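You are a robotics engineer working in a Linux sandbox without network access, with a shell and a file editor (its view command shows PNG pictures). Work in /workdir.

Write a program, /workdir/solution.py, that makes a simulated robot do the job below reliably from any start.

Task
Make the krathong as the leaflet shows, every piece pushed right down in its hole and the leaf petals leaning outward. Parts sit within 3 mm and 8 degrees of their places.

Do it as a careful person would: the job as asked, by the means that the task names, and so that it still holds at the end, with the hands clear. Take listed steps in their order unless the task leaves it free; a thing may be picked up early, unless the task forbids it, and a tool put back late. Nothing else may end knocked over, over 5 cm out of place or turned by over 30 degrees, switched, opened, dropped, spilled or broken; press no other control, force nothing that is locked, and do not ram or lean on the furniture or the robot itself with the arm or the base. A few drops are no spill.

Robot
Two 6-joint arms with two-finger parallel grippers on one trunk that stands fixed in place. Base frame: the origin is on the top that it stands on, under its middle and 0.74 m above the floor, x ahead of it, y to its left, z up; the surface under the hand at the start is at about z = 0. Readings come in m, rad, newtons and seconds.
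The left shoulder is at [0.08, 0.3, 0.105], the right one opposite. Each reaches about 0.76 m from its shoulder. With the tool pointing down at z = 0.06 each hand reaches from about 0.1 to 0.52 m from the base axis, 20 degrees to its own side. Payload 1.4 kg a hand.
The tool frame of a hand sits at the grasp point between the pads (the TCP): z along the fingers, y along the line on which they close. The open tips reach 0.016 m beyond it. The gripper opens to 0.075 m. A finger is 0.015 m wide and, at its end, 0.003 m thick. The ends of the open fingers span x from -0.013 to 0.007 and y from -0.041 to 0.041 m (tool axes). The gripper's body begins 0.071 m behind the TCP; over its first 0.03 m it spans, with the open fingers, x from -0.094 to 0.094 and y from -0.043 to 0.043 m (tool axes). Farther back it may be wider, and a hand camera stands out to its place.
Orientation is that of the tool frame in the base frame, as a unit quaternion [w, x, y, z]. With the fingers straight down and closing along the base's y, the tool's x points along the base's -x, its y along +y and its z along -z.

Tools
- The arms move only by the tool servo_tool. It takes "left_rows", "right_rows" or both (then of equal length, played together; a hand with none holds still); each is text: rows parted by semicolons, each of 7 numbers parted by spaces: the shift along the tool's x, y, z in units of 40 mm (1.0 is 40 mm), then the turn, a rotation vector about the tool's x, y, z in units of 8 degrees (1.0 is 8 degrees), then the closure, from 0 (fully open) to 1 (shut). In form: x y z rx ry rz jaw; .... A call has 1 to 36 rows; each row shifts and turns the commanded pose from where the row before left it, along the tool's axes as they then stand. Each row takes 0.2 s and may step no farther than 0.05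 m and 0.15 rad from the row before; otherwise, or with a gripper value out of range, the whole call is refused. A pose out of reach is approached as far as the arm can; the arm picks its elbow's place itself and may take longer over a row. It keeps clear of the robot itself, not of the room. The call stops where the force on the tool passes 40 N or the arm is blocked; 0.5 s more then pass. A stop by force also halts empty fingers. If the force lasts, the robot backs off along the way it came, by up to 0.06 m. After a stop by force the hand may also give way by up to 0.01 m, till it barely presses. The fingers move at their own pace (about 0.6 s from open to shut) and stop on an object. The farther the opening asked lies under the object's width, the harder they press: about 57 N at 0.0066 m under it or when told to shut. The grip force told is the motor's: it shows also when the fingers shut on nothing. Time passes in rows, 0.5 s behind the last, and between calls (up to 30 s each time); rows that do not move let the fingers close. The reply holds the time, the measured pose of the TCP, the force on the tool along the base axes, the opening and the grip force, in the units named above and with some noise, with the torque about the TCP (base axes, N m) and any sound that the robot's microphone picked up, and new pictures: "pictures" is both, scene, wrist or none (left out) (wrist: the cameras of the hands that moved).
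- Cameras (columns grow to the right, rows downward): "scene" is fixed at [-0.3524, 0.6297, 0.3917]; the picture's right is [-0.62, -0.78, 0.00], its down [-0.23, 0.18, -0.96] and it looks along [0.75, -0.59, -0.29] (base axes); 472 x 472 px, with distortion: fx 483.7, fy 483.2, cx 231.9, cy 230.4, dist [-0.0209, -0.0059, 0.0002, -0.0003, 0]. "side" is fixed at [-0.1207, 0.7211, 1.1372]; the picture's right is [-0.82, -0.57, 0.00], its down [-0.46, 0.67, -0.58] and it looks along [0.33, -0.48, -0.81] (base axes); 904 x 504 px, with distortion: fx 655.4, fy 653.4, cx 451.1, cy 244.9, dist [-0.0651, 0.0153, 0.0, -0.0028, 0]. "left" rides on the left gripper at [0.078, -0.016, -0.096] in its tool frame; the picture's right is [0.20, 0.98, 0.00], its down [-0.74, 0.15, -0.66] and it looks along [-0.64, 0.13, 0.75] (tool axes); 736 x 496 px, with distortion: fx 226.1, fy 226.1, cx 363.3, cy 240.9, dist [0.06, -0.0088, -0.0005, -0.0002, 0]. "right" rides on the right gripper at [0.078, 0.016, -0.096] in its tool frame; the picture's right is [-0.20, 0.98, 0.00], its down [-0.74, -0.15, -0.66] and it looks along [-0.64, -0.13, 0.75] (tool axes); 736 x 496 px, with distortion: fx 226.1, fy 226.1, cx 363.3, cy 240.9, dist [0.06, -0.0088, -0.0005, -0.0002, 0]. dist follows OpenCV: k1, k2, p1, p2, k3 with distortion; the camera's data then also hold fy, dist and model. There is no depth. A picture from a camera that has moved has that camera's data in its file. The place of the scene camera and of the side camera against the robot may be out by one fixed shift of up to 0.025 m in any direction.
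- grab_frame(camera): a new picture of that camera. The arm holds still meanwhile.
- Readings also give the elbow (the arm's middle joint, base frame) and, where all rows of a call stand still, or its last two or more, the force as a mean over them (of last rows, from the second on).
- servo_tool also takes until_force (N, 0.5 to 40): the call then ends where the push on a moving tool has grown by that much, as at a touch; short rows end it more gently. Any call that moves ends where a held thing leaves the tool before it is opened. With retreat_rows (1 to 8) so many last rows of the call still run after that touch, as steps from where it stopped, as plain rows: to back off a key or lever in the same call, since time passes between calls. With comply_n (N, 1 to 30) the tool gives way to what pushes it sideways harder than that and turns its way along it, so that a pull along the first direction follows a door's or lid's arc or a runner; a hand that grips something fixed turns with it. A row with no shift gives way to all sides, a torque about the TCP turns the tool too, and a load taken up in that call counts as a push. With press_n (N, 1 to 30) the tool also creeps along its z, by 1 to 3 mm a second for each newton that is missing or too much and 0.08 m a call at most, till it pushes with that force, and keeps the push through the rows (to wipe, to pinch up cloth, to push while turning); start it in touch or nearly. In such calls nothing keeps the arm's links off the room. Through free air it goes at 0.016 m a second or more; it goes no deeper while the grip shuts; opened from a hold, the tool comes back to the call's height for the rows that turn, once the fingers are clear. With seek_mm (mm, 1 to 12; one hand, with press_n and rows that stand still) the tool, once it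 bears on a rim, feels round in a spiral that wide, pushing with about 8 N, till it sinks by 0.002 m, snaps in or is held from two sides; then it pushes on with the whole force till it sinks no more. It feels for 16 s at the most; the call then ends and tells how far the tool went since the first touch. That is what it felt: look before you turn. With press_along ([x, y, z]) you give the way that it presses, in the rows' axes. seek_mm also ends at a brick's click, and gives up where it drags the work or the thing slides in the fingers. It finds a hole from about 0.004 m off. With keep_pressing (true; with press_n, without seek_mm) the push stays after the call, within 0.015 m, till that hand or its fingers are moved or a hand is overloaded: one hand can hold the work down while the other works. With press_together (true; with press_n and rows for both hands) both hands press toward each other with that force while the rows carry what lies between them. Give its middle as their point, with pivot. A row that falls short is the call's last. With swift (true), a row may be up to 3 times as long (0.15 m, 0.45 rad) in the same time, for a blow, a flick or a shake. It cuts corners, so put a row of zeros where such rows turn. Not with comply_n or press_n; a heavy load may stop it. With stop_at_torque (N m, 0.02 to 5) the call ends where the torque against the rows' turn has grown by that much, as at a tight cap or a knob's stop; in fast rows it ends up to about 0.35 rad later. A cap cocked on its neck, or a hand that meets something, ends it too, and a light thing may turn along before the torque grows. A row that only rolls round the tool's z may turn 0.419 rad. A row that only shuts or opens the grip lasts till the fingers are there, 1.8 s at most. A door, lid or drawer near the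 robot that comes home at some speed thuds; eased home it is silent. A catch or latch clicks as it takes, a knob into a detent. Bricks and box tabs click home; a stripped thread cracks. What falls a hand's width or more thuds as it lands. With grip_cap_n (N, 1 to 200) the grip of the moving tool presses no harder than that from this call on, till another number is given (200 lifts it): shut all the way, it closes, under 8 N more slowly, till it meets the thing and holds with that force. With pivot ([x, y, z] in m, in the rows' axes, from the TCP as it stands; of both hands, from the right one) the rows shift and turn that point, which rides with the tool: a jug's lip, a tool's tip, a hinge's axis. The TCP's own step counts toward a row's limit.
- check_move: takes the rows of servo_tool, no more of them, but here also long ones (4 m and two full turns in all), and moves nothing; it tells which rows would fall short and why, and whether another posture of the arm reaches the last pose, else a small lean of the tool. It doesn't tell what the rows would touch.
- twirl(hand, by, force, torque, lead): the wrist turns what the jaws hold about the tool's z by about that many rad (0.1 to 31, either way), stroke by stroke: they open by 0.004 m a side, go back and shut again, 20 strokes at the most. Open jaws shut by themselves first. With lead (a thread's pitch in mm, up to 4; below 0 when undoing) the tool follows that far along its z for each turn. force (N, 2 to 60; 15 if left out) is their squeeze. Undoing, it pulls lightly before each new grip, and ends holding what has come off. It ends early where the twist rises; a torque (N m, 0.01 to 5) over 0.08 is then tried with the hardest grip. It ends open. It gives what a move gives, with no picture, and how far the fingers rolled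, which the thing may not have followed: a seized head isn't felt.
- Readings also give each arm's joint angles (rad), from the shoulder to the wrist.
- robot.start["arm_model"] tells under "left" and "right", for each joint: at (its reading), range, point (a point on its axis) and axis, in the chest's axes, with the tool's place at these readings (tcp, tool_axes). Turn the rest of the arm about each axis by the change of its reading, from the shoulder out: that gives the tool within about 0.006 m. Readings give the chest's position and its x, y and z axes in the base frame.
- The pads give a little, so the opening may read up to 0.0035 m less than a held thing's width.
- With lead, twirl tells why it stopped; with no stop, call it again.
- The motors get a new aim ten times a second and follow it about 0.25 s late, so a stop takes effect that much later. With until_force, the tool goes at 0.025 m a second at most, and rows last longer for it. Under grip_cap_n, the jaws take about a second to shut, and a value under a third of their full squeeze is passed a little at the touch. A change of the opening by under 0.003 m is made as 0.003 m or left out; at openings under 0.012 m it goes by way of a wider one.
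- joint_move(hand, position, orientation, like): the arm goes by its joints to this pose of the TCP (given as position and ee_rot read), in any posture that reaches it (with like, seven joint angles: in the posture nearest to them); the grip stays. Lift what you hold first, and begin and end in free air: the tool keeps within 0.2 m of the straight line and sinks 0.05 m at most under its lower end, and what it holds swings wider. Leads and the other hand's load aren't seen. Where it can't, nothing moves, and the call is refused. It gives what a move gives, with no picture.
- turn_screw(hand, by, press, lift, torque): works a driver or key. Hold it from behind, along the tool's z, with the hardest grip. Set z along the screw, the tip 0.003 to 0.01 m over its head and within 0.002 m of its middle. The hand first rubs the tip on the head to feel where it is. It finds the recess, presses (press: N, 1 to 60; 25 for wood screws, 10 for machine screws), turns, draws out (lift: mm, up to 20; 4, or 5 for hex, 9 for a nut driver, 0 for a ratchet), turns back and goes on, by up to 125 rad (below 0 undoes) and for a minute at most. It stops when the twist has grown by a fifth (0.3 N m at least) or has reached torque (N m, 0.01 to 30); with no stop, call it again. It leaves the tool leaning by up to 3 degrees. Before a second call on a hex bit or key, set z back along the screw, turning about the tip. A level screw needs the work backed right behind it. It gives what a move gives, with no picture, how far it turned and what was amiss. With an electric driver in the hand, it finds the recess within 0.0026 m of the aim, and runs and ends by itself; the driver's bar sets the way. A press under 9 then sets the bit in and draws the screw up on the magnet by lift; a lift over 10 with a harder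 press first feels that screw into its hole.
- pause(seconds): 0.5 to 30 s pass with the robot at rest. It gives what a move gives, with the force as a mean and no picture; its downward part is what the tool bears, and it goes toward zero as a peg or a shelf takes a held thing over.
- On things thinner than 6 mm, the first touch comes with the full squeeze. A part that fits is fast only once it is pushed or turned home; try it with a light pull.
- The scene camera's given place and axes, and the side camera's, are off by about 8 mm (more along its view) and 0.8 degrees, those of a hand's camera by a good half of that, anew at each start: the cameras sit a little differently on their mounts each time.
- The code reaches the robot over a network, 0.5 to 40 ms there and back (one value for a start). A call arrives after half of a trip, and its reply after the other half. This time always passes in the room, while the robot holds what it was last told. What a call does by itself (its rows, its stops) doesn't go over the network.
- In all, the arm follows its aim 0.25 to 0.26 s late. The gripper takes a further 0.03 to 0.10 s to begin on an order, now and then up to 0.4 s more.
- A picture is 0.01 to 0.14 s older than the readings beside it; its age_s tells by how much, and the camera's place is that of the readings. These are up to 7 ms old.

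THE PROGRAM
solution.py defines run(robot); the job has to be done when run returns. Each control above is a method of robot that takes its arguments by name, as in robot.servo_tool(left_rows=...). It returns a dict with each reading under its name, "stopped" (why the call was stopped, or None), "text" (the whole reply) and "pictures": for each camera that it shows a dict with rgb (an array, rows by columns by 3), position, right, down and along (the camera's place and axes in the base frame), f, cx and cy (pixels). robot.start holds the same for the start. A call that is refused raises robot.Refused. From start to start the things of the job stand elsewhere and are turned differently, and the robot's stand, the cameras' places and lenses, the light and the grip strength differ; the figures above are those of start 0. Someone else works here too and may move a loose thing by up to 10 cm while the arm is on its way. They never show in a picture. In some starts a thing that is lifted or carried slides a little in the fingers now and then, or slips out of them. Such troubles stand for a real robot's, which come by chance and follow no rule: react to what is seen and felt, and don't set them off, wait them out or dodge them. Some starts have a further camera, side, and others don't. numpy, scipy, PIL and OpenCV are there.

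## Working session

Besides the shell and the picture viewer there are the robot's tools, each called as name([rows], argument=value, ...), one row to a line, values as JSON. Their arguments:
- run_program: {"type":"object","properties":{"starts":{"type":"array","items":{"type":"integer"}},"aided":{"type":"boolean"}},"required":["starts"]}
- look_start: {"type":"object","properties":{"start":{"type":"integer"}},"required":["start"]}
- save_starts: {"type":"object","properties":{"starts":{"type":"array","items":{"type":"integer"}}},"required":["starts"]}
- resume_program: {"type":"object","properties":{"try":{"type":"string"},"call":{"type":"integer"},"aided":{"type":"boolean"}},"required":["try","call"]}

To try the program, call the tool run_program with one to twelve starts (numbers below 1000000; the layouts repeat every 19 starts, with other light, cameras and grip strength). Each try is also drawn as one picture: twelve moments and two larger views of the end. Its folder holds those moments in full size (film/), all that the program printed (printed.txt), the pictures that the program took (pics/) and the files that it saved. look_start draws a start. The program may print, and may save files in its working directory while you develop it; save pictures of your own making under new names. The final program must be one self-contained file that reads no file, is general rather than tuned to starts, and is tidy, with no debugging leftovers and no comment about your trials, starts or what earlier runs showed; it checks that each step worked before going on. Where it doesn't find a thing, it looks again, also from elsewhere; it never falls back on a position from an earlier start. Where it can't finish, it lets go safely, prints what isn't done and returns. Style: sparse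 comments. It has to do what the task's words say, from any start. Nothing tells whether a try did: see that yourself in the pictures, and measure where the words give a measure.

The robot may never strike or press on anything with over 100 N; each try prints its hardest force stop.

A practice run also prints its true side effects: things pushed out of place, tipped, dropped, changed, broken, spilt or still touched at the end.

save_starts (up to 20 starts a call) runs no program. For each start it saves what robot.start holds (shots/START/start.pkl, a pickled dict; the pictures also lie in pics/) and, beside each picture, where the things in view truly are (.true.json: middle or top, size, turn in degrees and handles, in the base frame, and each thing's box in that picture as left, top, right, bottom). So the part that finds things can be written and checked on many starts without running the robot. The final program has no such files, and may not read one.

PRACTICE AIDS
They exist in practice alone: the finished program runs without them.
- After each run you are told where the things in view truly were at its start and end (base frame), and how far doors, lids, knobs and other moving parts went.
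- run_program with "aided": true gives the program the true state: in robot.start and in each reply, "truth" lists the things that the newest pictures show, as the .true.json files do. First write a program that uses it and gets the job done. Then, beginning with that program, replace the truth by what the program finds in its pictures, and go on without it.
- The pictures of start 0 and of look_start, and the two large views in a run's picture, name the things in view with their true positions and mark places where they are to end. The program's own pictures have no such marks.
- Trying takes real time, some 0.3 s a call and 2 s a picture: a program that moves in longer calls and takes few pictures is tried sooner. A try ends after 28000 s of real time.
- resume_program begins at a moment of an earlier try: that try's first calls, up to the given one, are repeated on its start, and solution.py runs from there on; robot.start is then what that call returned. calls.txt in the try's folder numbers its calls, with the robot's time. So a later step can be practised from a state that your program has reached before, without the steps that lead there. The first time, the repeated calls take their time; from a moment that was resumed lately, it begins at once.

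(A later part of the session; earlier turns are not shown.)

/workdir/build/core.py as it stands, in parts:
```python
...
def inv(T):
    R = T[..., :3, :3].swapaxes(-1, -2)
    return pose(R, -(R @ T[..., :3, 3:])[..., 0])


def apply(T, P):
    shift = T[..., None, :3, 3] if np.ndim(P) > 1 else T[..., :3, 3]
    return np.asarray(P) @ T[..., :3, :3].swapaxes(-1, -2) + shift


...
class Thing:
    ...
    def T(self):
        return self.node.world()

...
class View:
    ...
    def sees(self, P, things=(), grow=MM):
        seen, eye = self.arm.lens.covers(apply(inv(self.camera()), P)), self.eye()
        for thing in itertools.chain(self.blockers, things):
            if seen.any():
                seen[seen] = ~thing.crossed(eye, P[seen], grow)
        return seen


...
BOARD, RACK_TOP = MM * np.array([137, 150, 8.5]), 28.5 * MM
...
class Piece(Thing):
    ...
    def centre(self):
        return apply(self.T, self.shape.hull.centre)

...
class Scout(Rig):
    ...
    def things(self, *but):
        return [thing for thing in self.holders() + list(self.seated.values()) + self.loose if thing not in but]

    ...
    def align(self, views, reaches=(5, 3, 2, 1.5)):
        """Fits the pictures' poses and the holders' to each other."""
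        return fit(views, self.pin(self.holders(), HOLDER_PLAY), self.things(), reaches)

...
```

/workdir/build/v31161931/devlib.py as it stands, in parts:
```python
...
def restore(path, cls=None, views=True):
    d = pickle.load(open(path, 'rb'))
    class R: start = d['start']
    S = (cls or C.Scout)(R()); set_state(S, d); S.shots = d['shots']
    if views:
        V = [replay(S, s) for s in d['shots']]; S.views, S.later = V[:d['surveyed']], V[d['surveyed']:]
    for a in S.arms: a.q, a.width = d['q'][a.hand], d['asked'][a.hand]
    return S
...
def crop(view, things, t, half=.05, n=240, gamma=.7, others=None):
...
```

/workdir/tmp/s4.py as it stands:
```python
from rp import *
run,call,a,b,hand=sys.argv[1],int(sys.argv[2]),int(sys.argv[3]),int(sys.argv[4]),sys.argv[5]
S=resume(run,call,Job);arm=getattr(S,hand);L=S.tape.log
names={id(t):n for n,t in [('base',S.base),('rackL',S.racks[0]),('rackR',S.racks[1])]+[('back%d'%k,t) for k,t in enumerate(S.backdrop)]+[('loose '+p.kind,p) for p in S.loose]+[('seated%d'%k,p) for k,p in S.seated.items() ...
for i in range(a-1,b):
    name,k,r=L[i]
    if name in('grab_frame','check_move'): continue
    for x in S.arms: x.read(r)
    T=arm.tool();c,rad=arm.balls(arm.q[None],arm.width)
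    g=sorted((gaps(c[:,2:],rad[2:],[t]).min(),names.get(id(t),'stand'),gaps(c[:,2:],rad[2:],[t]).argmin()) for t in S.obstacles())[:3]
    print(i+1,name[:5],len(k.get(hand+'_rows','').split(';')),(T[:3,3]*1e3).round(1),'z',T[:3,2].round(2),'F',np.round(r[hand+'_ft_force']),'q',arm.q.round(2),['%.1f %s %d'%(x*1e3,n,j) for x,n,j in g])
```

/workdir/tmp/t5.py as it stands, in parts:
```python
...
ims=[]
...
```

View /workdir/tmp/m.png

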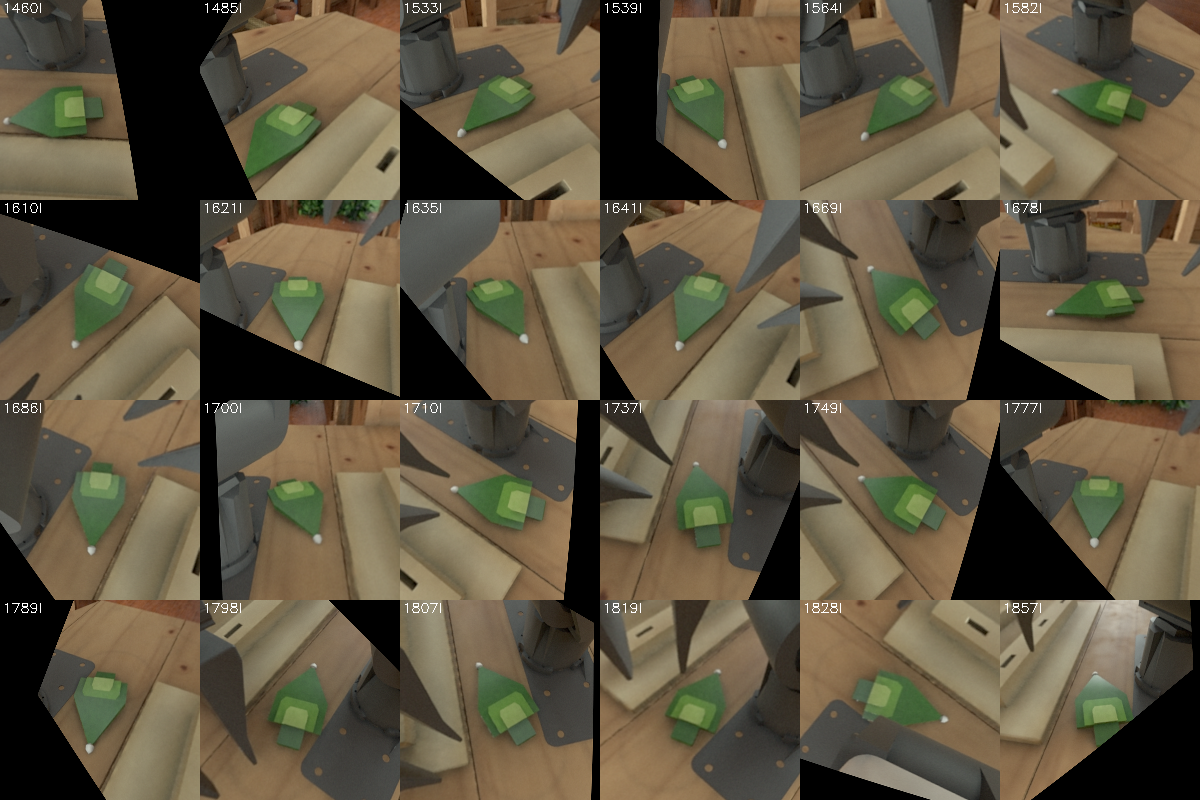

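```bash
cd /workdir/tmp; python s4.py 050_start37 1454 1462 1480 left | cut -c1-200;  python s4.py 050_start37 1492 1500 1527 left | cut -c1-200; python s4.py 050_start37 1540 1546 1556 left | cut -c1-200; python s4.py 050_start37 1648 1655 1665 left | cut -c1-200
```

```text
1462 servo 12 [148.4 281.9  30.9] z [-0.35  0.05 -0.94] F [ 2. -1.  4.] q [ 0.46 -0.23  2.48  1.2   1.46 -1.13] ['2.5 rackL 16', '6.2 loose petal 19', '10.6 back0 16']
1464 servo 9 [148.3 282.5  30.9] z [-0.35  0.05 -0.94] F [ 1. -1.  7.] q [ 0.46 -0.23  2.48  1.2   1.46 -1.13] ['2.6 rackL 16', '5.8 loose petal 19', '10.5 back0 16']
1466 servo 3 [148.8 281.5  30. ] z [-0.34  0.05 -0.94] F [ 3. -3. 16.] q [ 0.47 -0.24  2.49  1.2   1.46 -1.12] ['1.6 rackL 16', '6.2 loose petal 19', '9.7 back0 16']
1468 servo 9 [148.6 281.8  30. ] z [-0.34  0.05 -0.94] F [ 3. -2. 16.] q [ 0.47 -0.24  2.49  1.2   1.46 -1.12] ['1.7 rackL 16', '5.9 loose petal 19', '9.7 back0 16']
1470 servo 9 [146.9 282.5  28.2] z [-0.34  0.05 -0.94] F [ 3. -3. 22.] q [ 0.47 -0.24  2.5   1.19  1.46 -1.11] ['2.2 rackL 16', '3.7 loose petal 19', '8.0 back0 16']
1472 servo 9 [147.  282.5  28.5] z [-0.33  0.05 -0.94] F [ 4. -4. 24.] q [ 0.47 -0.25  2.5   1.19  1.47 -1.11] ['2.1 rackL 16', '3.9 loose petal 19', '8.3 back0 16']
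1474 servo 9 [146.6 282.6  28.1] z [-0.33  0.05 -0.94] F [ 4. -2. 24.] q [ 0.47 -0.25  2.5   1.19  1.47 -1.11] ['2.4 rackL 16', '3.5 loose petal 19', '8.0 back0 16']
1476 servo 12 [144.5 285.5  32.4] z [-0.34 -0.06 -0.94] F [ 0. -0.  1.] q [ 0.34 -0.31  2.51  1.23  1.4  -1.23] ['4.0 loose petal 19', '6.3 rackL 19', '12.1 back0 19']
1477 joint 1 [141.5 286.2  29.6] z [-0.36 -0.06 -0.93] F [-0.  1.  1.] q [ 0.34 -0.29  2.51  1.22  1.4  -1.24] ['1.1 loose petal 19', '7.3 rackL 24', '9.1 back0 19']
1479 servo 5 [144.8 289.7  48.7] z [-0.36 -0.06 -0.93] F [ 0. -1. -1.] q [ 0.31 -0.31  2.45  1.32  1.4  -1.28] ['18.7 loose petal 19', '19.3 rackL 19', '28.1 back0 19']
1501 servo 9 [146.  276.8  29.8] z [-0.4   0.22 -0.89] F [-1. -0.  0.] q [ 0.13 -0.28  2.5   1.33  1.75  1.83] ['3.6 rackL 87', '5.6 loose petal 84', '8.7 back0 87']
1503 servo 3 [142.8 277.8  22.6] z [-0.39  0.22 -0.89] F [ 1. -1.  3.] q [ 0.12 -0.28  2.53  1.29  1.75  1.83] ['-0.6 loose petal 84', '1.6 back0 87', '1.6 back1 87']
1505 servo 9 [142.7 278.   22.7] z [-0.39  0.22 -0.89] F [ 1. -0.  1.] q [ 0.12 -0.28  2.53  1.29  1.75  1.83] ['-0.6 loose petal 84', '1.6 back0 87', '1.6 back1 87']
1507 servo 13 [139.4 323.6  22.9] z [-0.39  0.2  -0.9 ] F [-2. -2.  2.] q [-0.22 -0.31  2.54  1.24  1.87  1.5 ] ['-5.0 loose petal 97', '1.8 back0 87', '1.8 back1 87']
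1509 servo 9 [139.5 324.   23.1] z [-0.4   0.2  -0.89] F [-3.  2. -2.] q [-0.22 -0.3   2.54  1.24  1.88  1.51] ['-4.8 loose petal 97', '2.0 back0 87', '2.0 back1 87']
1511 servo 9 [139.1 326.1  22.9] z [-0.4   0.19 -0.89] F [ 0. -1.  2.] q [-0.24 -0.3   2.54  1.24  1.88  1.48] ['-4.9 loose petal 97', '1.8 back0 87', '1.8 back1 87']
1513 servo 9 [138.9 326.2  22.9] z [-0.4  0.2 -0.9] F [-0. -0.  2.] q [-0.24 -0.3   2.54  1.23  1.88  1.48] ['-4.9 loose petal 97', '1.7 back0 87', '1.7 back1 87']
1515 servo 9 [139.  326.5  22.8] z [-0.4   0.19 -0.9 ] F [ 1. -0.  5.] q [-0.24 -0.3   2.54  1.23  1.88  1.48] ['-4.9 loose petal 97', '1.7 back0 87', '1.7 back1 87']
1517 servo 11 [132.3 361.5  22.9] z [-0.41  0.16 -0.9 ] F [-0. -2.  2.] q [-0.51 -0.27  2.52  1.16  1.94  1.21] ['1.7 back0 87', '1.7 back1 87', '1.7 back2 87']
1519 servo 9 [133.  362.   22.6] z [-0.41  0.16 -0.9 ] F [ 0. -1.  4.] q [-0.51 -0.26  2.52  1.16  1.94  1.2 ] ['1.5 back0 87', '1.5 back1 87', '1.5 back2 87']
1521 servo 9 [133.5 362.5  22.5] z [-0.41  0.16 -0.9 ] F [ 1. -2.  4.] q [-0.51 -0.25  2.51  1.16  1.94  1.19] ['1.3 back0 87', '1.3 back1 87', '1.3 back2 87']
1523 servo 9 [133.9 362.2  22.5] z [-0.42  0.16 -0.89] F [-1. -2.  4.] q [-0.5  -0.24  2.51  1.16  1.94  1.2 ] ['1.3 back0 87', '1.3 back1 87', '1.3 back2 87']
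1525 servo 9 [134.2 362.3  22.4] z [-0.43  0.16 -0.89] F [-0. -1.  6.] q [-0.5  -0.24  2.51  1.16  1.94  1.21] ['1.1 back0 87', '1.1 back1 87', '1.1 back2 87']
1527 servo 7 [152.7 364.9  42.1] z [-0.43  0.16 -0.89] F [-1. -0. -1.] q [-0.45 -0.19  2.39  1.25  1.93  1.26] ['11.8 rackL 87', '20.7 back0 87', '20.7 back1 87']
1547 servo 9 [143.4 320.1  29.4] z [-0.41 -0.01 -0.91] F [-2. -1. -1.] q [ 0.13 -0.17  2.49  1.22  1.52 -1.12] ['3.6 rackL 25', '8.4 back0 16', '8.4 back1 16']
1549 servo 3 [139.3 320.4  22.9] z [-0.42 -0.01 -0.91] F [0. 0. 1.] q [ 0.13 -0.17  2.52  1.19  1.52 -1.11] ['1.9 rackL 30', '1.9 back0 16', '1.9 back1 16']
1551 servo 9 [138.9 320.1  22.8] z [-0.42 -0.01 -0.91] F [-0.  1.  1.] q [ 0.13 -0.17  2.52  1.19  1.52 -1.11] ['1.7 back0 16', '1.7 back1 16', '1.7 back2 16']
1553 servo 10 [137.6 336.7  22.6] z [-0.38 -0.09 -0.92] F [0. 1. 0.] q [-0.05 -0.23  2.53  1.2   1.52 -1.29] ['1.5 loose petal 19', '1.9 back0 16', '1.9 back1 16']
1554 joint 1 [137.4 336.8  22.3] z [-0.38 -0.09 -0.92] F [ 1. -1.  2.] q [-0.05 -0.23  2.54  1.2   1.52 -1.29] ['1.6 back0 16', '1.6 back1 16', '1.6 back2 16']
1556 servo 7 [143.4 338.4  49.5] z [-0.38 -0.09 -0.92] F [-0. -1. -1.] q [-0.07 -0.25  2.43  1.33  1.52 -1.3 ] ['19.6 rackL 16', '19.6 loose petal 19', '27.2 stand 87']
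1655 servo 3 [139.6 319.3  23. ] z [-0.42  0.07 -0.91] F [ 3. -2.  1.] q [ 0.22 -0.17  2.52  1.19  1.56 -1.12] ['1.5 rackL 35', '1.9 back0 16', '1.9 back1 16']
1657 servo 9 [139.6 319.1  22.9] z [-0.42  0.07 -0.91] F [ 1. -1.  2.] q [ 0.22 -0.16  2.52  1.19  1.56 -1.12] ['1.5 rackL 35', '1.9 back0 16', '1.9 back1 16']
1659 servo 9 [139.3 318.6  23.1] z [-0.42  0.07 -0.91] F [1. 0. 1.] q [ 0.23 -0.17  2.53  1.19  1.55 -1.12] ['1.8 rackL 35', '2.0 back0 16', '2.0 back1 16']
1661 servo 9 [139.2 319.1  23. ] z [-0.42  0.06 -0.91] F [ 2. -0.  3.] q [ 0.22 -0.17  2.53  1.19  1.55 -1.12] ['1.9 rackL 35', '2.0 back0 16', '2.0 back1 16']
1663 servo 10 [139.2 325.2  22.6] z [-0.4  -0.02 -0.92] F [-0. -0.  0.] q [ 0.1  -0.22  2.54  1.2   1.52 -1.24] ['1.7 back0 16', '1.7 back1 16', '1.7 back2 16']
1664 joint 1 [139.3 325.   22.6] z [-0.4  -0.02 -0.92] F [2. 1. 3.] q [ 0.1  -0.22  2.54  1.2   1.52 -1.23] ['1.7 back0 16', '1.7 back1 16', '1.7 back2 16']
```

```bash
cd /workdir; grep '==' runs/050_start35/log.txt | awk 'NR%14==0' | sed -E 's/==.*\(/ (/' | cut -c1-60; cat prog/a_kin.py | sed -n 95,179p; cat prog/b_fit.py | sed -n 1,351p
```

```text
527  (1047 s, cpu 128, 684 MB)
1171  (2087 s, cpu 239, 688 MB)
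1899  (3224 s, cpu 366, 688 MB)
2391  (4097 s, cpu 448, 688 MB)
2912  (5034 s, cpu 571, 696 MB)
3375  (5843 s, cpu 648, 697 MB)
4075  (7031 s, cpu 814, 697 MB)
4779  (8155 s, cpu 984, 697 MB)
5527  (9278 s, cpu 1168, 697 MB)
def wrap(a, period=2 * np.pi):
    return (a + period / 2) % period - period / 2


def heading(v):
    return np.arctan2(v[..., 1], v[..., 0])


def gap(A, B):
    return norm(A[..., :3, 3] - B[..., :3, 3]), norm(rotvec(inv(A) @ B))


def straight(A, B, step):
    """Poses along the line from A, which is left out, to B."""
    far, wide = gap(A, B)
    n = max(1, int(np.ceil(max(far, 0.15 * wide) / step)))
    return A @ twist(np.arange(1, n + 1)[:, None] / n * untwist(inv(A) @ B))


def along(a, b, step):
    n = max(1, int(round(norm(b - a) / step)))
    return a + (b - a) * ((np.arange(n) + 0.5) / n)[:, None]


# ---------------------------------------------------------------- kinematics

Q_LOW = np.array([-2.583, -1.535, 0.45, -1.535, 0.235, -2.059])
Q_HIGH = np.array([3.019, 2.059, 3.054, 1.535, 2.906, 2.059])
UPPER, FORE, FORE_UP, WRIST, HAND, CRANK = 0.264, 0.245, 0.06, 0.074, 0.1664, 0.044
SHOULDER_R, SHOULDER_Z = 0.02, 0.105
TOOL_AT_REST = np.array([[0, 0, 1.0], [0, 1, 0], [-1, 0, 0]])


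def foot(hand):
    return np.array([0.06, 0.3 * SIDE[hand], 0.0])


def chain(hand, q):
    """The tool's pose, and the places of shoulder, elbow, the forearm's two ends and the wrist."""
    s = SIDE[hand]
    R1 = turn(EZ, -s * q[..., 0])
    R3 = R1 @ turn(EY, q[..., 1] + q[..., 2] - np.pi / 2)
    R4 = R3 @ turn(EY, q[..., 3])
    R6 = R4 @ turn(EZ, s * (q[..., 4] - np.pi / 2)) @ turn(EX, -s * q[..., 5])
    shoulder = foot(hand) + R1 @ [SHOULDER_R, 0, SHOULDER_Z]
    elbow = shoulder + R1 @ turn(EY, q[..., 1]) @ [0, 0, UPPER]
    end = elbow + R3 @ [FORE, 0, FORE_UP]
    wrist = end + R4 @ [WRIST, 0, 0]
    tool = pose(R6 @ TOOL_AT_REST, wrist + R6 @ [HAND, 0, -CRANK])
    return tool, np.stack([shoulder, elbow, elbow + R3 @ [FORE_UP, 0, FORE_UP], end, wrist], -2)


def fk(hand, q):
    return chain(hand, q)[0]


def ik(hand, T):
    """Joint angles for tool poses; NaN where they are out of reach."""
    s = SIDE[hand]
    x, z = T[..., :3, 0], T[..., :3, 2]
    w = T[..., :3, 3] - CRANK * x - HAND * z - foot(hand)
    az = heading(w)
    c, n = np.cos(az), np.sin(az)
    pitch = np.arctan2(-z[..., 2], z[..., 0] * c + z[..., 1] * n)
    yaw = np.arcsin(np.clip(z[..., 1] * c - z[..., 0] * n, -1, 1))
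    r = norm(w[..., :2]) - SHOULDER_R - WRIST * np.cos(pitch)
    h = w[..., 2] - SHOULDER_Z + WRIST * np.sin(pitch)
    fore, d = np.hypot(FORE, FORE_UP), np.hypot(r, h)
    with np.errstate(invalid='ignore'):
        q2 = np.arctan2(r, h) - np.arccos((UPPER ** 2 + d ** 2 - fore ** 2) / (2 * UPPER * d))
        q3 = np.arccos((d ** 2 - UPPER ** 2 - fore ** 2) / (2 * UPPER * fore)) + np.arctan2(FORE_UP, FORE)
    up = polar(az, np.pi / 2 - pitch)
    q6 = -s * np.arctan2((x * np.cross(up, z)).sum(-1), -(x * up).sum(-1))
    return np.stack([-s * az, q2, q3, wrap(pitch - (q2 + q3 - np.pi / 2)), np.pi / 2 + s * yaw, q6], -1)


def slack(q):
    """How far the nearest joint is from its limit."""
    return np.nan_to_num(np.minimum(q - Q_LOW, Q_HIGH - q), nan=-1.0).min(-1)


def limited(q):
    """Postures within the limits; where the elbow would stretch too far, the hand falls short but does not sink."""
    return (q + (Q_LOW[2] - q[..., 2:3]).clip(0) * [0, -0.5, 1, -0.5, 0, 0]).clip(Q_LOW, Q_HIGH)


# ---------------------------------------------------------------- shapes

BEVELS = unit([v for v in itertools.product((-1, 0, 1), repeat=3) if any(v)])


class Solid:
    """A convex body."""

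    def __init__(self, points, colour=None):
        hull = ConvexHull(points)
        eq = hull.equations
        self.colour, self.points = colour, hull.points[hull.vertices]
        self.planes = eq[np.unique(np.round(eq, 5), axis=0, return_index=True)[1]]
        self.bounds = np.vstack([self.planes, np.c_[BEVELS, -(self.points @ BEVELS.T).max(0)]])
        self.centre = (self.points.min(0) + self.points.max(0)) / 2
        self.radius = norm(self.points - self.centre).max()
        self.edges = [(*hull.points[np.delete(hull.simplices[i], k)], eq[i, :3], eq[j, :3])
                      for i, near in enumerate(hull.neighbors) for k, j in enumerate(near)
                      if i < j and eq[i, :3] @ eq[j, :3] < 0.9995]

    def distance(self, P):
        return (self.bounds[:, :3] @ P.T + self.bounds[:, 3:]).max(0)

    def crossed(self, eye, P, grow=0.0):
        """Whether the solid lies on the way from the eye to each point."""
        d = P - eye
        t = np.clip(d @ (self.centre - eye) / (d * d).sum(1), 0, 1)
        hit = norm(eye + t[:, None] * d - self.centre) < self.radius + grow
        if hit.any():
            a = self.planes[:, :3] @ eye + self.planes[:, 3] - grow
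            b = d[hit] @ self.planes[:, :3].T
            t = -a / np.where(np.abs(b) < 1e-12, 1e-12, b)
            hit[hit] = np.where(b < 0, t, 0).max(1).clip(0) < np.where(b >= 0, t, 1).min(1).clip(None, 1)
        return hit


def box(low, high):
    return np.array(list(itertools.product(*zip(low, high))), float)


def ring(radius, z=0.0, n=16):
    return radius * polar(2 * np.pi * np.arange(n) / n) + z * EZ


def lathe(profile, n=16):
    return np.vstack([ring(r, z, n) for r, z in profile])


class Shape:
    """Coloured solids, and marks: lines or polygons on their faces, counter-clockwise about the face's normal."""

    def __init__(self, solids, marks=(), step=2.5 * MM):
        self.solids = solids
        self.points = np.vstack([solid.points for solid in solids])
        self.hull = Solid(box(self.points.min(0), self.points.max(0)))
        rows, colours, owner = [], [], []
        for solid in solids:
            for a, b, n1, n2 in solid.edges if solid.colour else ():
                for p in along(a, b, min(step, solid.radius / 7)):
                    rows.append([p, unit(b - a), n1, n2, n1 + n2])
                    colours.append(solid.colour)
                    owner.append(-1)
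        for k, (corners, normal, colour) in enumerate(marks):
            for a, b in zip(corners, np.roll(corners, -1, 0) if len(corners) > 2 else corners[1:]):
                for p in along(a, b, step):
                    rows.append([p, unit(b - a), normal, -normal, np.cross(b - a, normal)])
                    colours.append(colour)
                    owner.append(k)
        self.rows, self.colours, self.owner = np.array(rows).reshape(-1, 5, 3), np.array(colours), np.array(owner)

    def distance(self, P):
        return np.min([solid.distance(P) for solid in self.solids], 0)

    def crossed(self, eye, P, grow=0.0):
        hit = self.hull.crossed(eye, P, grow)
        if hit.any():
            hit[hit] = np.any([solid.crossed(eye, P[hit], grow) for solid in self.solids], 0)
        return hit

    def outline(self, eye):
        """Points of the contour seen from the eye, with its direction, its outer side and its colour."""
        P, tangent, n1, n2, out = self.rows.transpose(1, 0, 2)
        ray = unit(eye - P)
        f1, f2 = (ray * n1).sum(1), (ray * n2).sum(1)
        k = np.flatnonzero(np.where(self.owner < 0, f1 * f2 < 0, f1 > 0.3))
        side = unit(np.cross(tangent[k], ray[k]))
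        side *= np.sign((side * out[k]).sum(1))[:, None]
        free = ~self.crossed(eye, P[k] + np.where(self.owner[k, None] >= 0, 3 * MM * ray[k], 0.3 * MM * side))
        for solid in self.solids:
            same = self.colours[k] == solid.colour
            if same.any():
                free[same] &= ~solid.crossed(eye, (P[k] + 0.8 * MM * side - 0.1 * ray[k])[same])
        k = k[free]
        return P[k], tangent[k], side[free], self.colours[k]


class Node:
    """A pose under estimation, with what is known of it beforehand. Without a spread it is fixed."""

    def __init__(self, T, spread=None, parent=None):
        self.parent, self.cover = parent, np.zeros((6, 6))
        self.reset(T, spread)

    def reset(self, T, spread=None, pivot=np.zeros(3)):
        self.T, self.prior, self.info = T, T, None
        if spread is not None:
            sigma = np.concatenate([np.broadcast_to(s, 3) for s in spread])
            A = np.kron(np.eye(2), T[:3, :3])
            A[:3, 3:] = T[:3, :3] @ np.cross(np.eye(3), pivot).T
            self.info = A.T @ np.diag(sigma ** -2.0) @ A

    def loosen(self, spread, pivot=np.zeros(3)):
        """Takes the last fit as what is known, less sure by the spread."""
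        self.reset(self.T, spread, pivot)
        self.info = np.linalg.inv(np.linalg.inv(self.info) + self.cover)

    def line(self):
        return [self] + (self.parent.line() if self.parent else [])

    def world(self):
        return self.parent.world() @ self.T if self.parent else self.T


class Thing:
    """A shape at a place."""

    def __init__(self, shape, T=np.eye(4), spread=None, parent=None):
        self.shape, self.node = shape, Node(T, spread, parent)

    @property
    def T(self):
        return self.node.world()

    def distance(self, P):
        return self.shape.distance(apply(inv(self.T), P))

    def crossed(self, eye, P, grow=0.0):
        back = inv(self.T)
        return self.shape.crossed(apply(back, eye), apply(back, P), grow)


# ---------------------------------------------------------------- pictures, and fitting shapes to them

def camera_pose(picture):
    return pose(frame(picture['along'], picture['right']), picture['position'])


class Lens:
    def __init__(self, picture):
        self.f = np.array([picture['f'], picture.get('fy', picture['f'])], float)
        self.c = np.array([picture['cx'], picture['cy']]) - 0.5
        self.dist = np.array(picture.get('dist', np.zeros(5)), float)
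        self.K = np.array([[self.f[0], 0, self.c[0]], [0, self.f[1], self.c[1]], [0, 0, 1]])
        self.size = np.array(picture['rgb'].shape[1::-1])

    def project(self, P):
        z = np.maximum(P[..., 2], MM)
        x, y = P[..., 0] / z, P[..., 1] / z
        k1, k2, p1, p2, k3 = self.dist
        r2 = np.minimum(x * x + y * y, 4.5)
        k = 1 + r2 * (k1 + r2 * (k2 + r2 * k3))
        u = x * k + 2 * p1 * x * y + p2 * (r2 + 2 * x * x)
        v = y * k + 2 * p2 * x * y + p1 * (r2 + 2 * y * y)
        return np.stack([u, v], -1) * self.f + self.c

    def rays(self, uv):
        uv = np.asarray(uv, float)
        if not uv.size:
            return np.zeros((0, 3))
        stop = (cv2.TERM_CRITERIA_COUNT, 20, 0)
        xy = cv2.undistortPointsIter(uv.reshape(-1, 1, 2), self.K, self.dist, None, None, stop).reshape(uv.shape)
        return unit(np.concatenate([xy, np.ones_like(xy[..., :1])], -1))

    def covers(self, P, margin=3):
        uv = self.project(P)
        return (P[..., 2] > 0.02) & np.all((uv >= margin) & (uv <= self.size - 1 - margin), -1)


def sample(image, uv):
    flat = np.clip(uv, -99, 4000).astype(np.float32).reshape(-1, 2)
    grid = np.zeros((len(flat) // 1000 * 1000 + 1000, 2), np.float32)
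    grid[:len(flat)] = flat
    out = cv2.remap(image, grid.reshape(-1, 1000, 2), None, cv2.INTER_LINEAR)
    return out.reshape((-1,) + image.shape[2:])[:len(flat)].reshape(uv.shape[:-1] + image.shape[2:])


TINTS = ['plain', 'hidden', 'green', 'orange', 'purple', 'yellow', 'red', 'white']


class View:
    """A picture from a hand's camera, with the pose of that hand and what was in the way."""

    def __init__(self, arm, rgb, others=()):
        self.arm, self.rgb, self.others = arm, rgb, list(others)
        self.q, self.width = arm.q, arm.width
        self.renew()

    def renew(self, T=None, spread=(1.5 * MM, 0.25 * DEG)):
        self.node = Node(self.arm.tool(self.q) if T is None else T, spread)
        self.mount = self.arm.mount()
        self.blockers = [Thing(gripper(self.width), parent=self.node)] + self.others

    def camera(self):
        return self.node.world() @ self.mount

    def eye(self):
        return self.camera()[:3, 3]

    def pixel(self, P):
        return self.arm.lens.project(apply(inv(self.camera()), P))

    def colour(self, uv):
        return sample(self.rgb, uv) * self.arm.gains

    def tints(self):
        """For each pixel, which of TINTS it shows."""
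        red, green, blue = np.moveaxis(cv2.GaussianBlur(self.rgb * self.arm.gains, (0, 0), 0.7) + 4, -1, 0)
        u, v = np.log(green / red), np.log(blue / red)
        rows, columns = np.mgrid[2:len(red):4, 2:len(red[0]):4]
        rays = self.ray(np.c_[columns.ravel(), rows.ravel()])
        free = self.sees(self.eye() + rays * np.minimum(self.eye()[2] / np.maximum(-rays[:, 2:], 1e-3), 0.6), grow=3 * MM)
        hidden = cv2.resize(np.uint8(~free).reshape(rows.shape), red.shape[::-1], interpolation=cv2.INTER_NEAREST) > 0
        tests = [hidden, (u > 0.06) & (v < 0.05), (v < -1.15) & (u < 0.17 * v - 0.16), (u < -0.35) & (v > u + 0.25),
                 v < -1.2, (u < -0.45) & (v > u - 0.33), (v > -0.22) & (red > 70)]
        return np.uint8(np.select(tests, range(1, len(TINTS))))

    def unclaimed(self):
        return self.tints

    def claim(self, things):
        """Leaves only the tints that these things don't explain."""
        self.unclaimed = self.tints.copy()
        for thing in things:
            for solid in thing.shape.solids:
                local = apply(inv(self.camera()) @ thing.T, solid.points)
                if self.arm.lens.covers(local, -40).all():
                    corners = cv2.convexHull(np.int32(np.rint(self.arm.lens.project(local))))
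                    cv2.fillConvexPoly(self.unclaimed, corners, TINTS.index('hidden'))
                    cv2.polylines(self.unclaimed, [corners], True, TINTS.index('hidden'), 2)

    def tint_at(self, P):
        local = apply(np.float32(inv(self.camera())), np.float32(P))
        uv = np.rint(self.arm.lens.project(local)).astype(int)
        inside = (local[:, 2] > 0.02) & np.all((uv >= 0) & (uv < self.arm.lens.size), 1)
        return np.where(inside, self.unclaimed[uv[:, 1] * inside, uv[:, 0] * inside], TINTS.index('hidden'))

    def ray(self, uv):
        return self.arm.lens.rays(uv) @ self.camera()[:3, :3].T

    def sees(self, P, things=(), grow=MM):
        seen, eye = self.arm.lens.covers(apply(inv(self.camera()), P)), self.eye()
        for thing in itertools.chain(self.blockers, things):
            if seen.any():
                seen[seen] = ~thing.crossed(eye, P[seen], grow)
        return seen


# Mixes of red, green and blue that are higher inside a thing of this colour than around it,
# and the least step across its edge as a part of the brightness.
CUES = {'dark': ((-0.5, -0.5, 0), 0.10), 'light': ((0.5, 0.6, -0.4), 0.08), 'green': ((-1, 1.08, -0.22), 0.06),
        'white': ((-0.3, 0, 1), 0.08), 'orange': ((0.35, 0, -1), 0.08), 'purple': ((0.2, -1, 0.6), 0.08),
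        'yellow': ((0.35, 0.35, -1), 0.08), 'red': ((0.75, -1, 0.2), 0.05), 'tan': ((0.3, -0.4, -0.5), 0.06),
        'pale': ((-0.75, 1, 0), 0.05), 'band': ((0.6, -1, 0.5), 0.06)}

# A blossom's outline is ragged, so its points count for little.
BLOSSOMS, BLOSSOM_TRUST = ('orange', 'purple'), 0.1


def find_edges(view, uv, normal, colours, reach):
    """The shift along each normal to the likeliest edge, and a weight for it."""
    s = np.arange(-reach - 2.5, reach + 2.75, 0.5)
    line = uv[:, None] + s[:, None] * normal[:, None]
    side = 0.6 * normal[:, None, ::-1] * [1, -1]
    profile = (view.colour(line + side) + view.colour(line - side)) / 2
    mix = np.array([CUES[c][0] for c in colours])
    least = np.array([CUES[c][1] for c in colours])
    level = ndimage.maximum_filter1d(profile[..., :2].mean(-1), 9, axis=1) + 12
    fall = -7 * ndimage.gaussian_filter1d(np.einsum('nsc,nc->ns', profile, mix), 1.3, axis=1, order=1)
    strength = fall / level / least[:, None]
    peak = (fall >= np.roll(fall, 1, 1)) & (fall >= np.roll(fall, -1, 1)) & (np.abs(s) <= reach + 0.5)
    merit = np.where(peak, np.sqrt(strength.clip(0)) * np.exp(-0.5 * (s / reach) ** 2), 0)
    i, k = np.arange(len(uv)), np.argmax(merit, 1).clip(1, len(s) - 2)
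    a, b, c = fall[i, k - 1], fall[i, k], fall[i, k + 1]
    shift = s[k] + 0.25 * (a - c) / np.minimum(a - 2 * b + c, -1e-6)
    return shift.clip(-reach - 1, reach + 1), np.where(peak[i, k], (strength[i, k] - 0.8).clip(0, 1), 0)


def match(view, thing, others, reach):
    """Pairs the thing's contour with edges in the picture."""
    T = thing.T
    P, tangent, side, colours = thing.shape.outline(apply(inv(T), view.eye()))
    k = view.sees(apply(T, P), [other for other in others if other is not thing])
    if not k.any():
        return None
    P, tangent, side, colours = P[k], tangent[k], side[k], colours[k]
    uv = view.pixel(apply(T, P))
    normal = unit(view.pixel(apply(T, P + 1e-4 * tangent)) - uv)[:, ::-1] * [1, -1]
    normal *= np.sign(((view.pixel(apply(T, P + 1e-4 * side)) - uv) * normal).sum(1))[:, None]
    shift, weight = find_edges(view, uv, normal, colours, reach + ('orange' in colours))
    return SimpleNamespace(view=view, thing=thing, P=P, normal=normal, goal=(uv * normal).sum(1) + shift,
                           weight=weight, miss=shift, colours=colours, rough=1 + (colours == 'orange'),
                           trust=np.where(np.isin(colours, BLOSSOMS), BLOSSOM_TRUST, 1))


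def agreement(matches, thing, colours=None, view=None, within=1.2):
    """The part of a thing's contour that lies on an edge, and how many of its points were in sight."""
    hits = [(m.weight * (np.abs(m.miss) < within * m.rough))[np.isin(m.colours, colours or m.colours)]
            for m in matches if m.thing is thing and view in (None, m.view)]
    hits = np.concatenate(hits + [[]])
    return hits.sum() / max(len(hits), 1), len(hits)


def fit(views, things, others=(), reaches=(8, 5, 3, 2, 2), fixed=()):
    """Moves the free nodes till the things' contours lie on the pictures' edges."""
    nodes = {n: None for item in [*views, *things] for n in item.node.line() if n.info is not None and n not in fixed}
    slot = {n: slice(6 * k, 6 * k + 6) for k, n in enumerate(nodes)}
    for reach in reaches:
        matches = [m for m in (match(view, thing, others, reach) for view in views for thing in things) if m]
        for scale in (0.8, 0.45, 0.3):
            H, g = np.zeros((6 * len(nodes),) * 2), np.zeros(6 * len(nodes))
            for m in matches:
                W = apply(m.thing.T, m.P)
                at = (m.view.pixel(W + 1e-5 * np.eye(4, 3)[:, None]) * m.normal).sum(-1)
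                slope, m.miss = (at[:3] - at[3]).T / 1e-5, m.goal - at[3]
                J = np.zeros((len(W), len(g)))
                for sign, line in ((1, m.thing.node.line()), (-1, m.view.node.line())):
                    for n in line:
                        if n in slot:
                            T = n.world()
                            local = slope @ T[:3, :3]
                            J[:, slot[n]] += sign * np.hstack([local, np.cross(apply(inv(T), W), local)])
                w = m.trust * m.weight / (1 + (m.miss / (scale * reach * m.rough)) ** 2) ** 2 / (0.3 * reach * m.rough) ** 2
                # A thing may look a little thicker or thinner than it is, which tells nothing of its pose.
                swell = 0.2 * MM * norm(slope) * (m.colours != 'band')
                weighted = J * w[:, None] - np.outer(w * swell, (w * swell) @ J) / (w @ swell ** 2 + 1)
                H += J.T @ weighted
                g += m.miss @ weighted
            for n in nodes:
                H[slot[n], slot[n]] += n.info
                g[slot[n]] -= n.info @ untwist(inv(n.prior) @ n.T)
            step = np.linalg.solve(H, g)
            for n in nodes:
                n.T = n.T @ twist(step[slot[n]])
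    cover = np.linalg.inv(H)
    for n in nodes:
        n.cover = cover[slot[n], slot[n]]
    return matches
```

```bash
cd /workdir; grep -vE '^[0-9]+ +fix' runs/050_start24/log.txt | awk '$1>=300 && $1<=1100' | cut -c1-190; grep -vE '^[0-9]+ +fix' runs/050_start24/log.txt | head -4; free -m; nproc
```

```text
313 ++ SEATED 0 marigold
318 == pick marigold [ 0.13 -0.4   0.02] tilt 179 by right  lean -145 risk 0.9 cost 4.6 (616 s, cpu 91, 671 MB)
324 !! SETBACK the marigold is not where it was < work_on pick pick refit
346   closer [ 0.13 -0.4   0.02] (0.06,) [('mar', '0.51', 178)]
368   closer [ 0.13 -0.4   0.02] (0.13,) [('mar', '0.70', 179)]
368 == pick marigold [ 0.13 -0.4   0.02] tilt 179 by right  lean -145 risk 0.8 cost 4.5 (687 s, cpu 103, 681 MB)
386   closed marigold True s47.3/0.0 s44.2/0.0 s34.4/1.0 s34.4/1.3
390 == lay down marigold by right (724 s, cpu 106, 681 MB)
428   closer [ 0.47 -0.05  0.02] (0.06,) [('mar', '0.62', 58)]
429 == pick marigold [ 0.47 -0.06  0.01] tilt 58 by right  lean -40 risk 1.1 cost 2.0 (788 s, cpu 112, 681 MB)
454   closed marigold True s47.3/0.1 s44.5/0.1 s47.3/0.0 s44.5/0.0 s34.7/0.8 s34.7/0.6
462 == set marigold in 2 by right lean -38 (823 s, cpu 114, 681 MB)
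513 ++ SEATED 2 marigold
548   closer [ 0.3  -0.26  0.02] (0.06,) [('ama', '0.81', 0)]
560   closer [ 0.3  -0.26  0.02] (0.13,) [('ama', '0.79', 0), ('ama', '0.31', 0)]
561 == pick amaranth [ 0.41 -0.3   0.03] tilt 0 by right  lean -18 risk 0.2 cost 0.5 (999 s, cpu 137, 681 MB)
579   closed amaranth True s34.7/0.1 s31.6/0.2 s34.7/0.1 s31.6/0.1 s22.1/2.2 s22.1/1.6
583 == set amaranth in 5 by right lean -15 (1028 s, cpu 140, 681 MB)
625 ++ SEATED 5 amaranth
651   closer [ 0.3  -0.26  0.03] (0.06,) [('ama', '0.32', 0)]
675   closer [ 0.3  -0.26  0.03] (0.13,) [('ama', '0.34', 0)]
675 == pick amaranth [ 0.41 -0.42  0.03] tilt 0 by right  lean -26 risk 0.5 cost 1.0 (1182 s, cpu 159, 690 MB)
690   closed amaranth True s35.0/0.1 s22.4/1.3 s22.4/1.6
694 == set amaranth in 4 by right lean -18 (1214 s, cpu 162, 690 MB)
745 ++ SEATED 4 amaranth
766   closer [ 0.3  -0.25  0.02] (0.06,) []
778   closer [ 0.3  -0.25  0.02] (0.13,) [('ama', '0.38', 0)]
779 == look again (1361 s, cpu 174, 690 MB)
876   closer [ 0.3  -0.26  0.02] () []
876   missing {'marigold': 0, 'amaranth': 1, 'petal': 0, 'candle': 0, 'incense': 0}
876 !! SETBACK no amaranth can be taken < work_on
877 == look again (1499 s, cpu 190, 708 MB)
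964   closer [ 0.3  -0.26  0.03] () []
964   missing {'marigold': 0, 'amaranth': 1, 'petal': 0, 'candle': 0, 'incense': 0}
964 !! SETBACK no amaranth can be taken < work_on
964 == look again (1632 s, cpu 208, 708 MB)
1043   closer [ 0.3  -0.26  0.02] () [('ama', '0.70', 0)]
1043   missing {'marigold': 0, 'amaranth': 0, 'petal': 0, 'candle': 0, 'incense': 0}
1044 == pick amaranth [ 0.3  -0.26  0.03] tilt 0 by right  lean -13 risk 0.1 cost 0.5 (1767 s, cpu 225, 708 MB)
1059   closed amaranth True s35.3/0.1 s22.4/1.5 s22.7/1.4
1063 == set amaranth in 3 by right lean -12 (1793 s, cpu 228, 708 MB)
1099 ++ SEATED 3 amaranth
206   closer [ 0.31 -0.26  0.02] () [('ama', '0.81', 0), ('ama', '0.34', 0)]
207 == mapped {'marigold': 0, 'amaranth': 1, 'petal': 0, 'candle': 0, 'incense': 0} (424 s, cpu 65, 671 MB)
207 == pick marigold [ 0.33 -0.56  0.02] tilt 0 by right  lean -12 risk 0.2 cost 0.5 (430 s, cpu 71, 671 MB)
225   closed marigold True s47.0/0.0 s34.2/0.6 s34.2/0.9
               total        used        free      shared  buff/cache   available
Mem:            3984         422        3096          13         760        3562
Swap:              0           0           0
2
```

```bash
cd /workdir/tmp; cat > u3.py <<'EOF'
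from rp import *
S=restore('/workdir/runs/050_start24/map.pkl',Job)
for p in S.loose:
    if p.kind=='amaranth': print(p.centre.round(3),p.quality,p.upright,apply(inv(S.racks[1].T),p.T[:3,3])*1e3)
print(BOARD)
p=[p for p in S.loose if p.kind=='amaranth' and not p.sure][0]
V=S.later[-12:];S.align(V);ims=[crop(v,[p,S.racks[1]],p.centre,.045,240,others=S.things()) for v in V if v.sees(p.centre[None])[0]]
while len(ims)%4: ims.append(ims[0]*0)
cv2.imwrite('m.png',np.vstack([np.hstack(ims[k:k+4]) for k in range(0,len(ims),4)]))
EOF
python u3.py
```

```text
[ 0.41 -0.3   0.03] 0.811053159440414 True [ 41.61 102.49  23.58]
[ 0.41 -0.42  0.03] 0.7315527111364937 True [ 48.84 -19.19  22.83]
[ 0.3  -0.26  0.02] 0.3359084368579874 True [-58.99 149.4   15.7 ]
[0.14 0.15 0.01]Traceback (most recent call last):
  File "/workdir/tmp/u3.py", line 7, in <module>
    V=S.later[-12:];S.align(V);ims=[crop(v,[p,S.racks[1]],p.centre,.045,240,others=S.things()) for v in V if v.sees(p.centre[None])[0]]
                                    ~~~~^^^^^^^^^^^^^^^^^^^^^^^^^^^^^^^^^^^^^^^^^^^^^^^^^^^^^^
TypeError: crop() got an unexpected keyword argument 'others'
```

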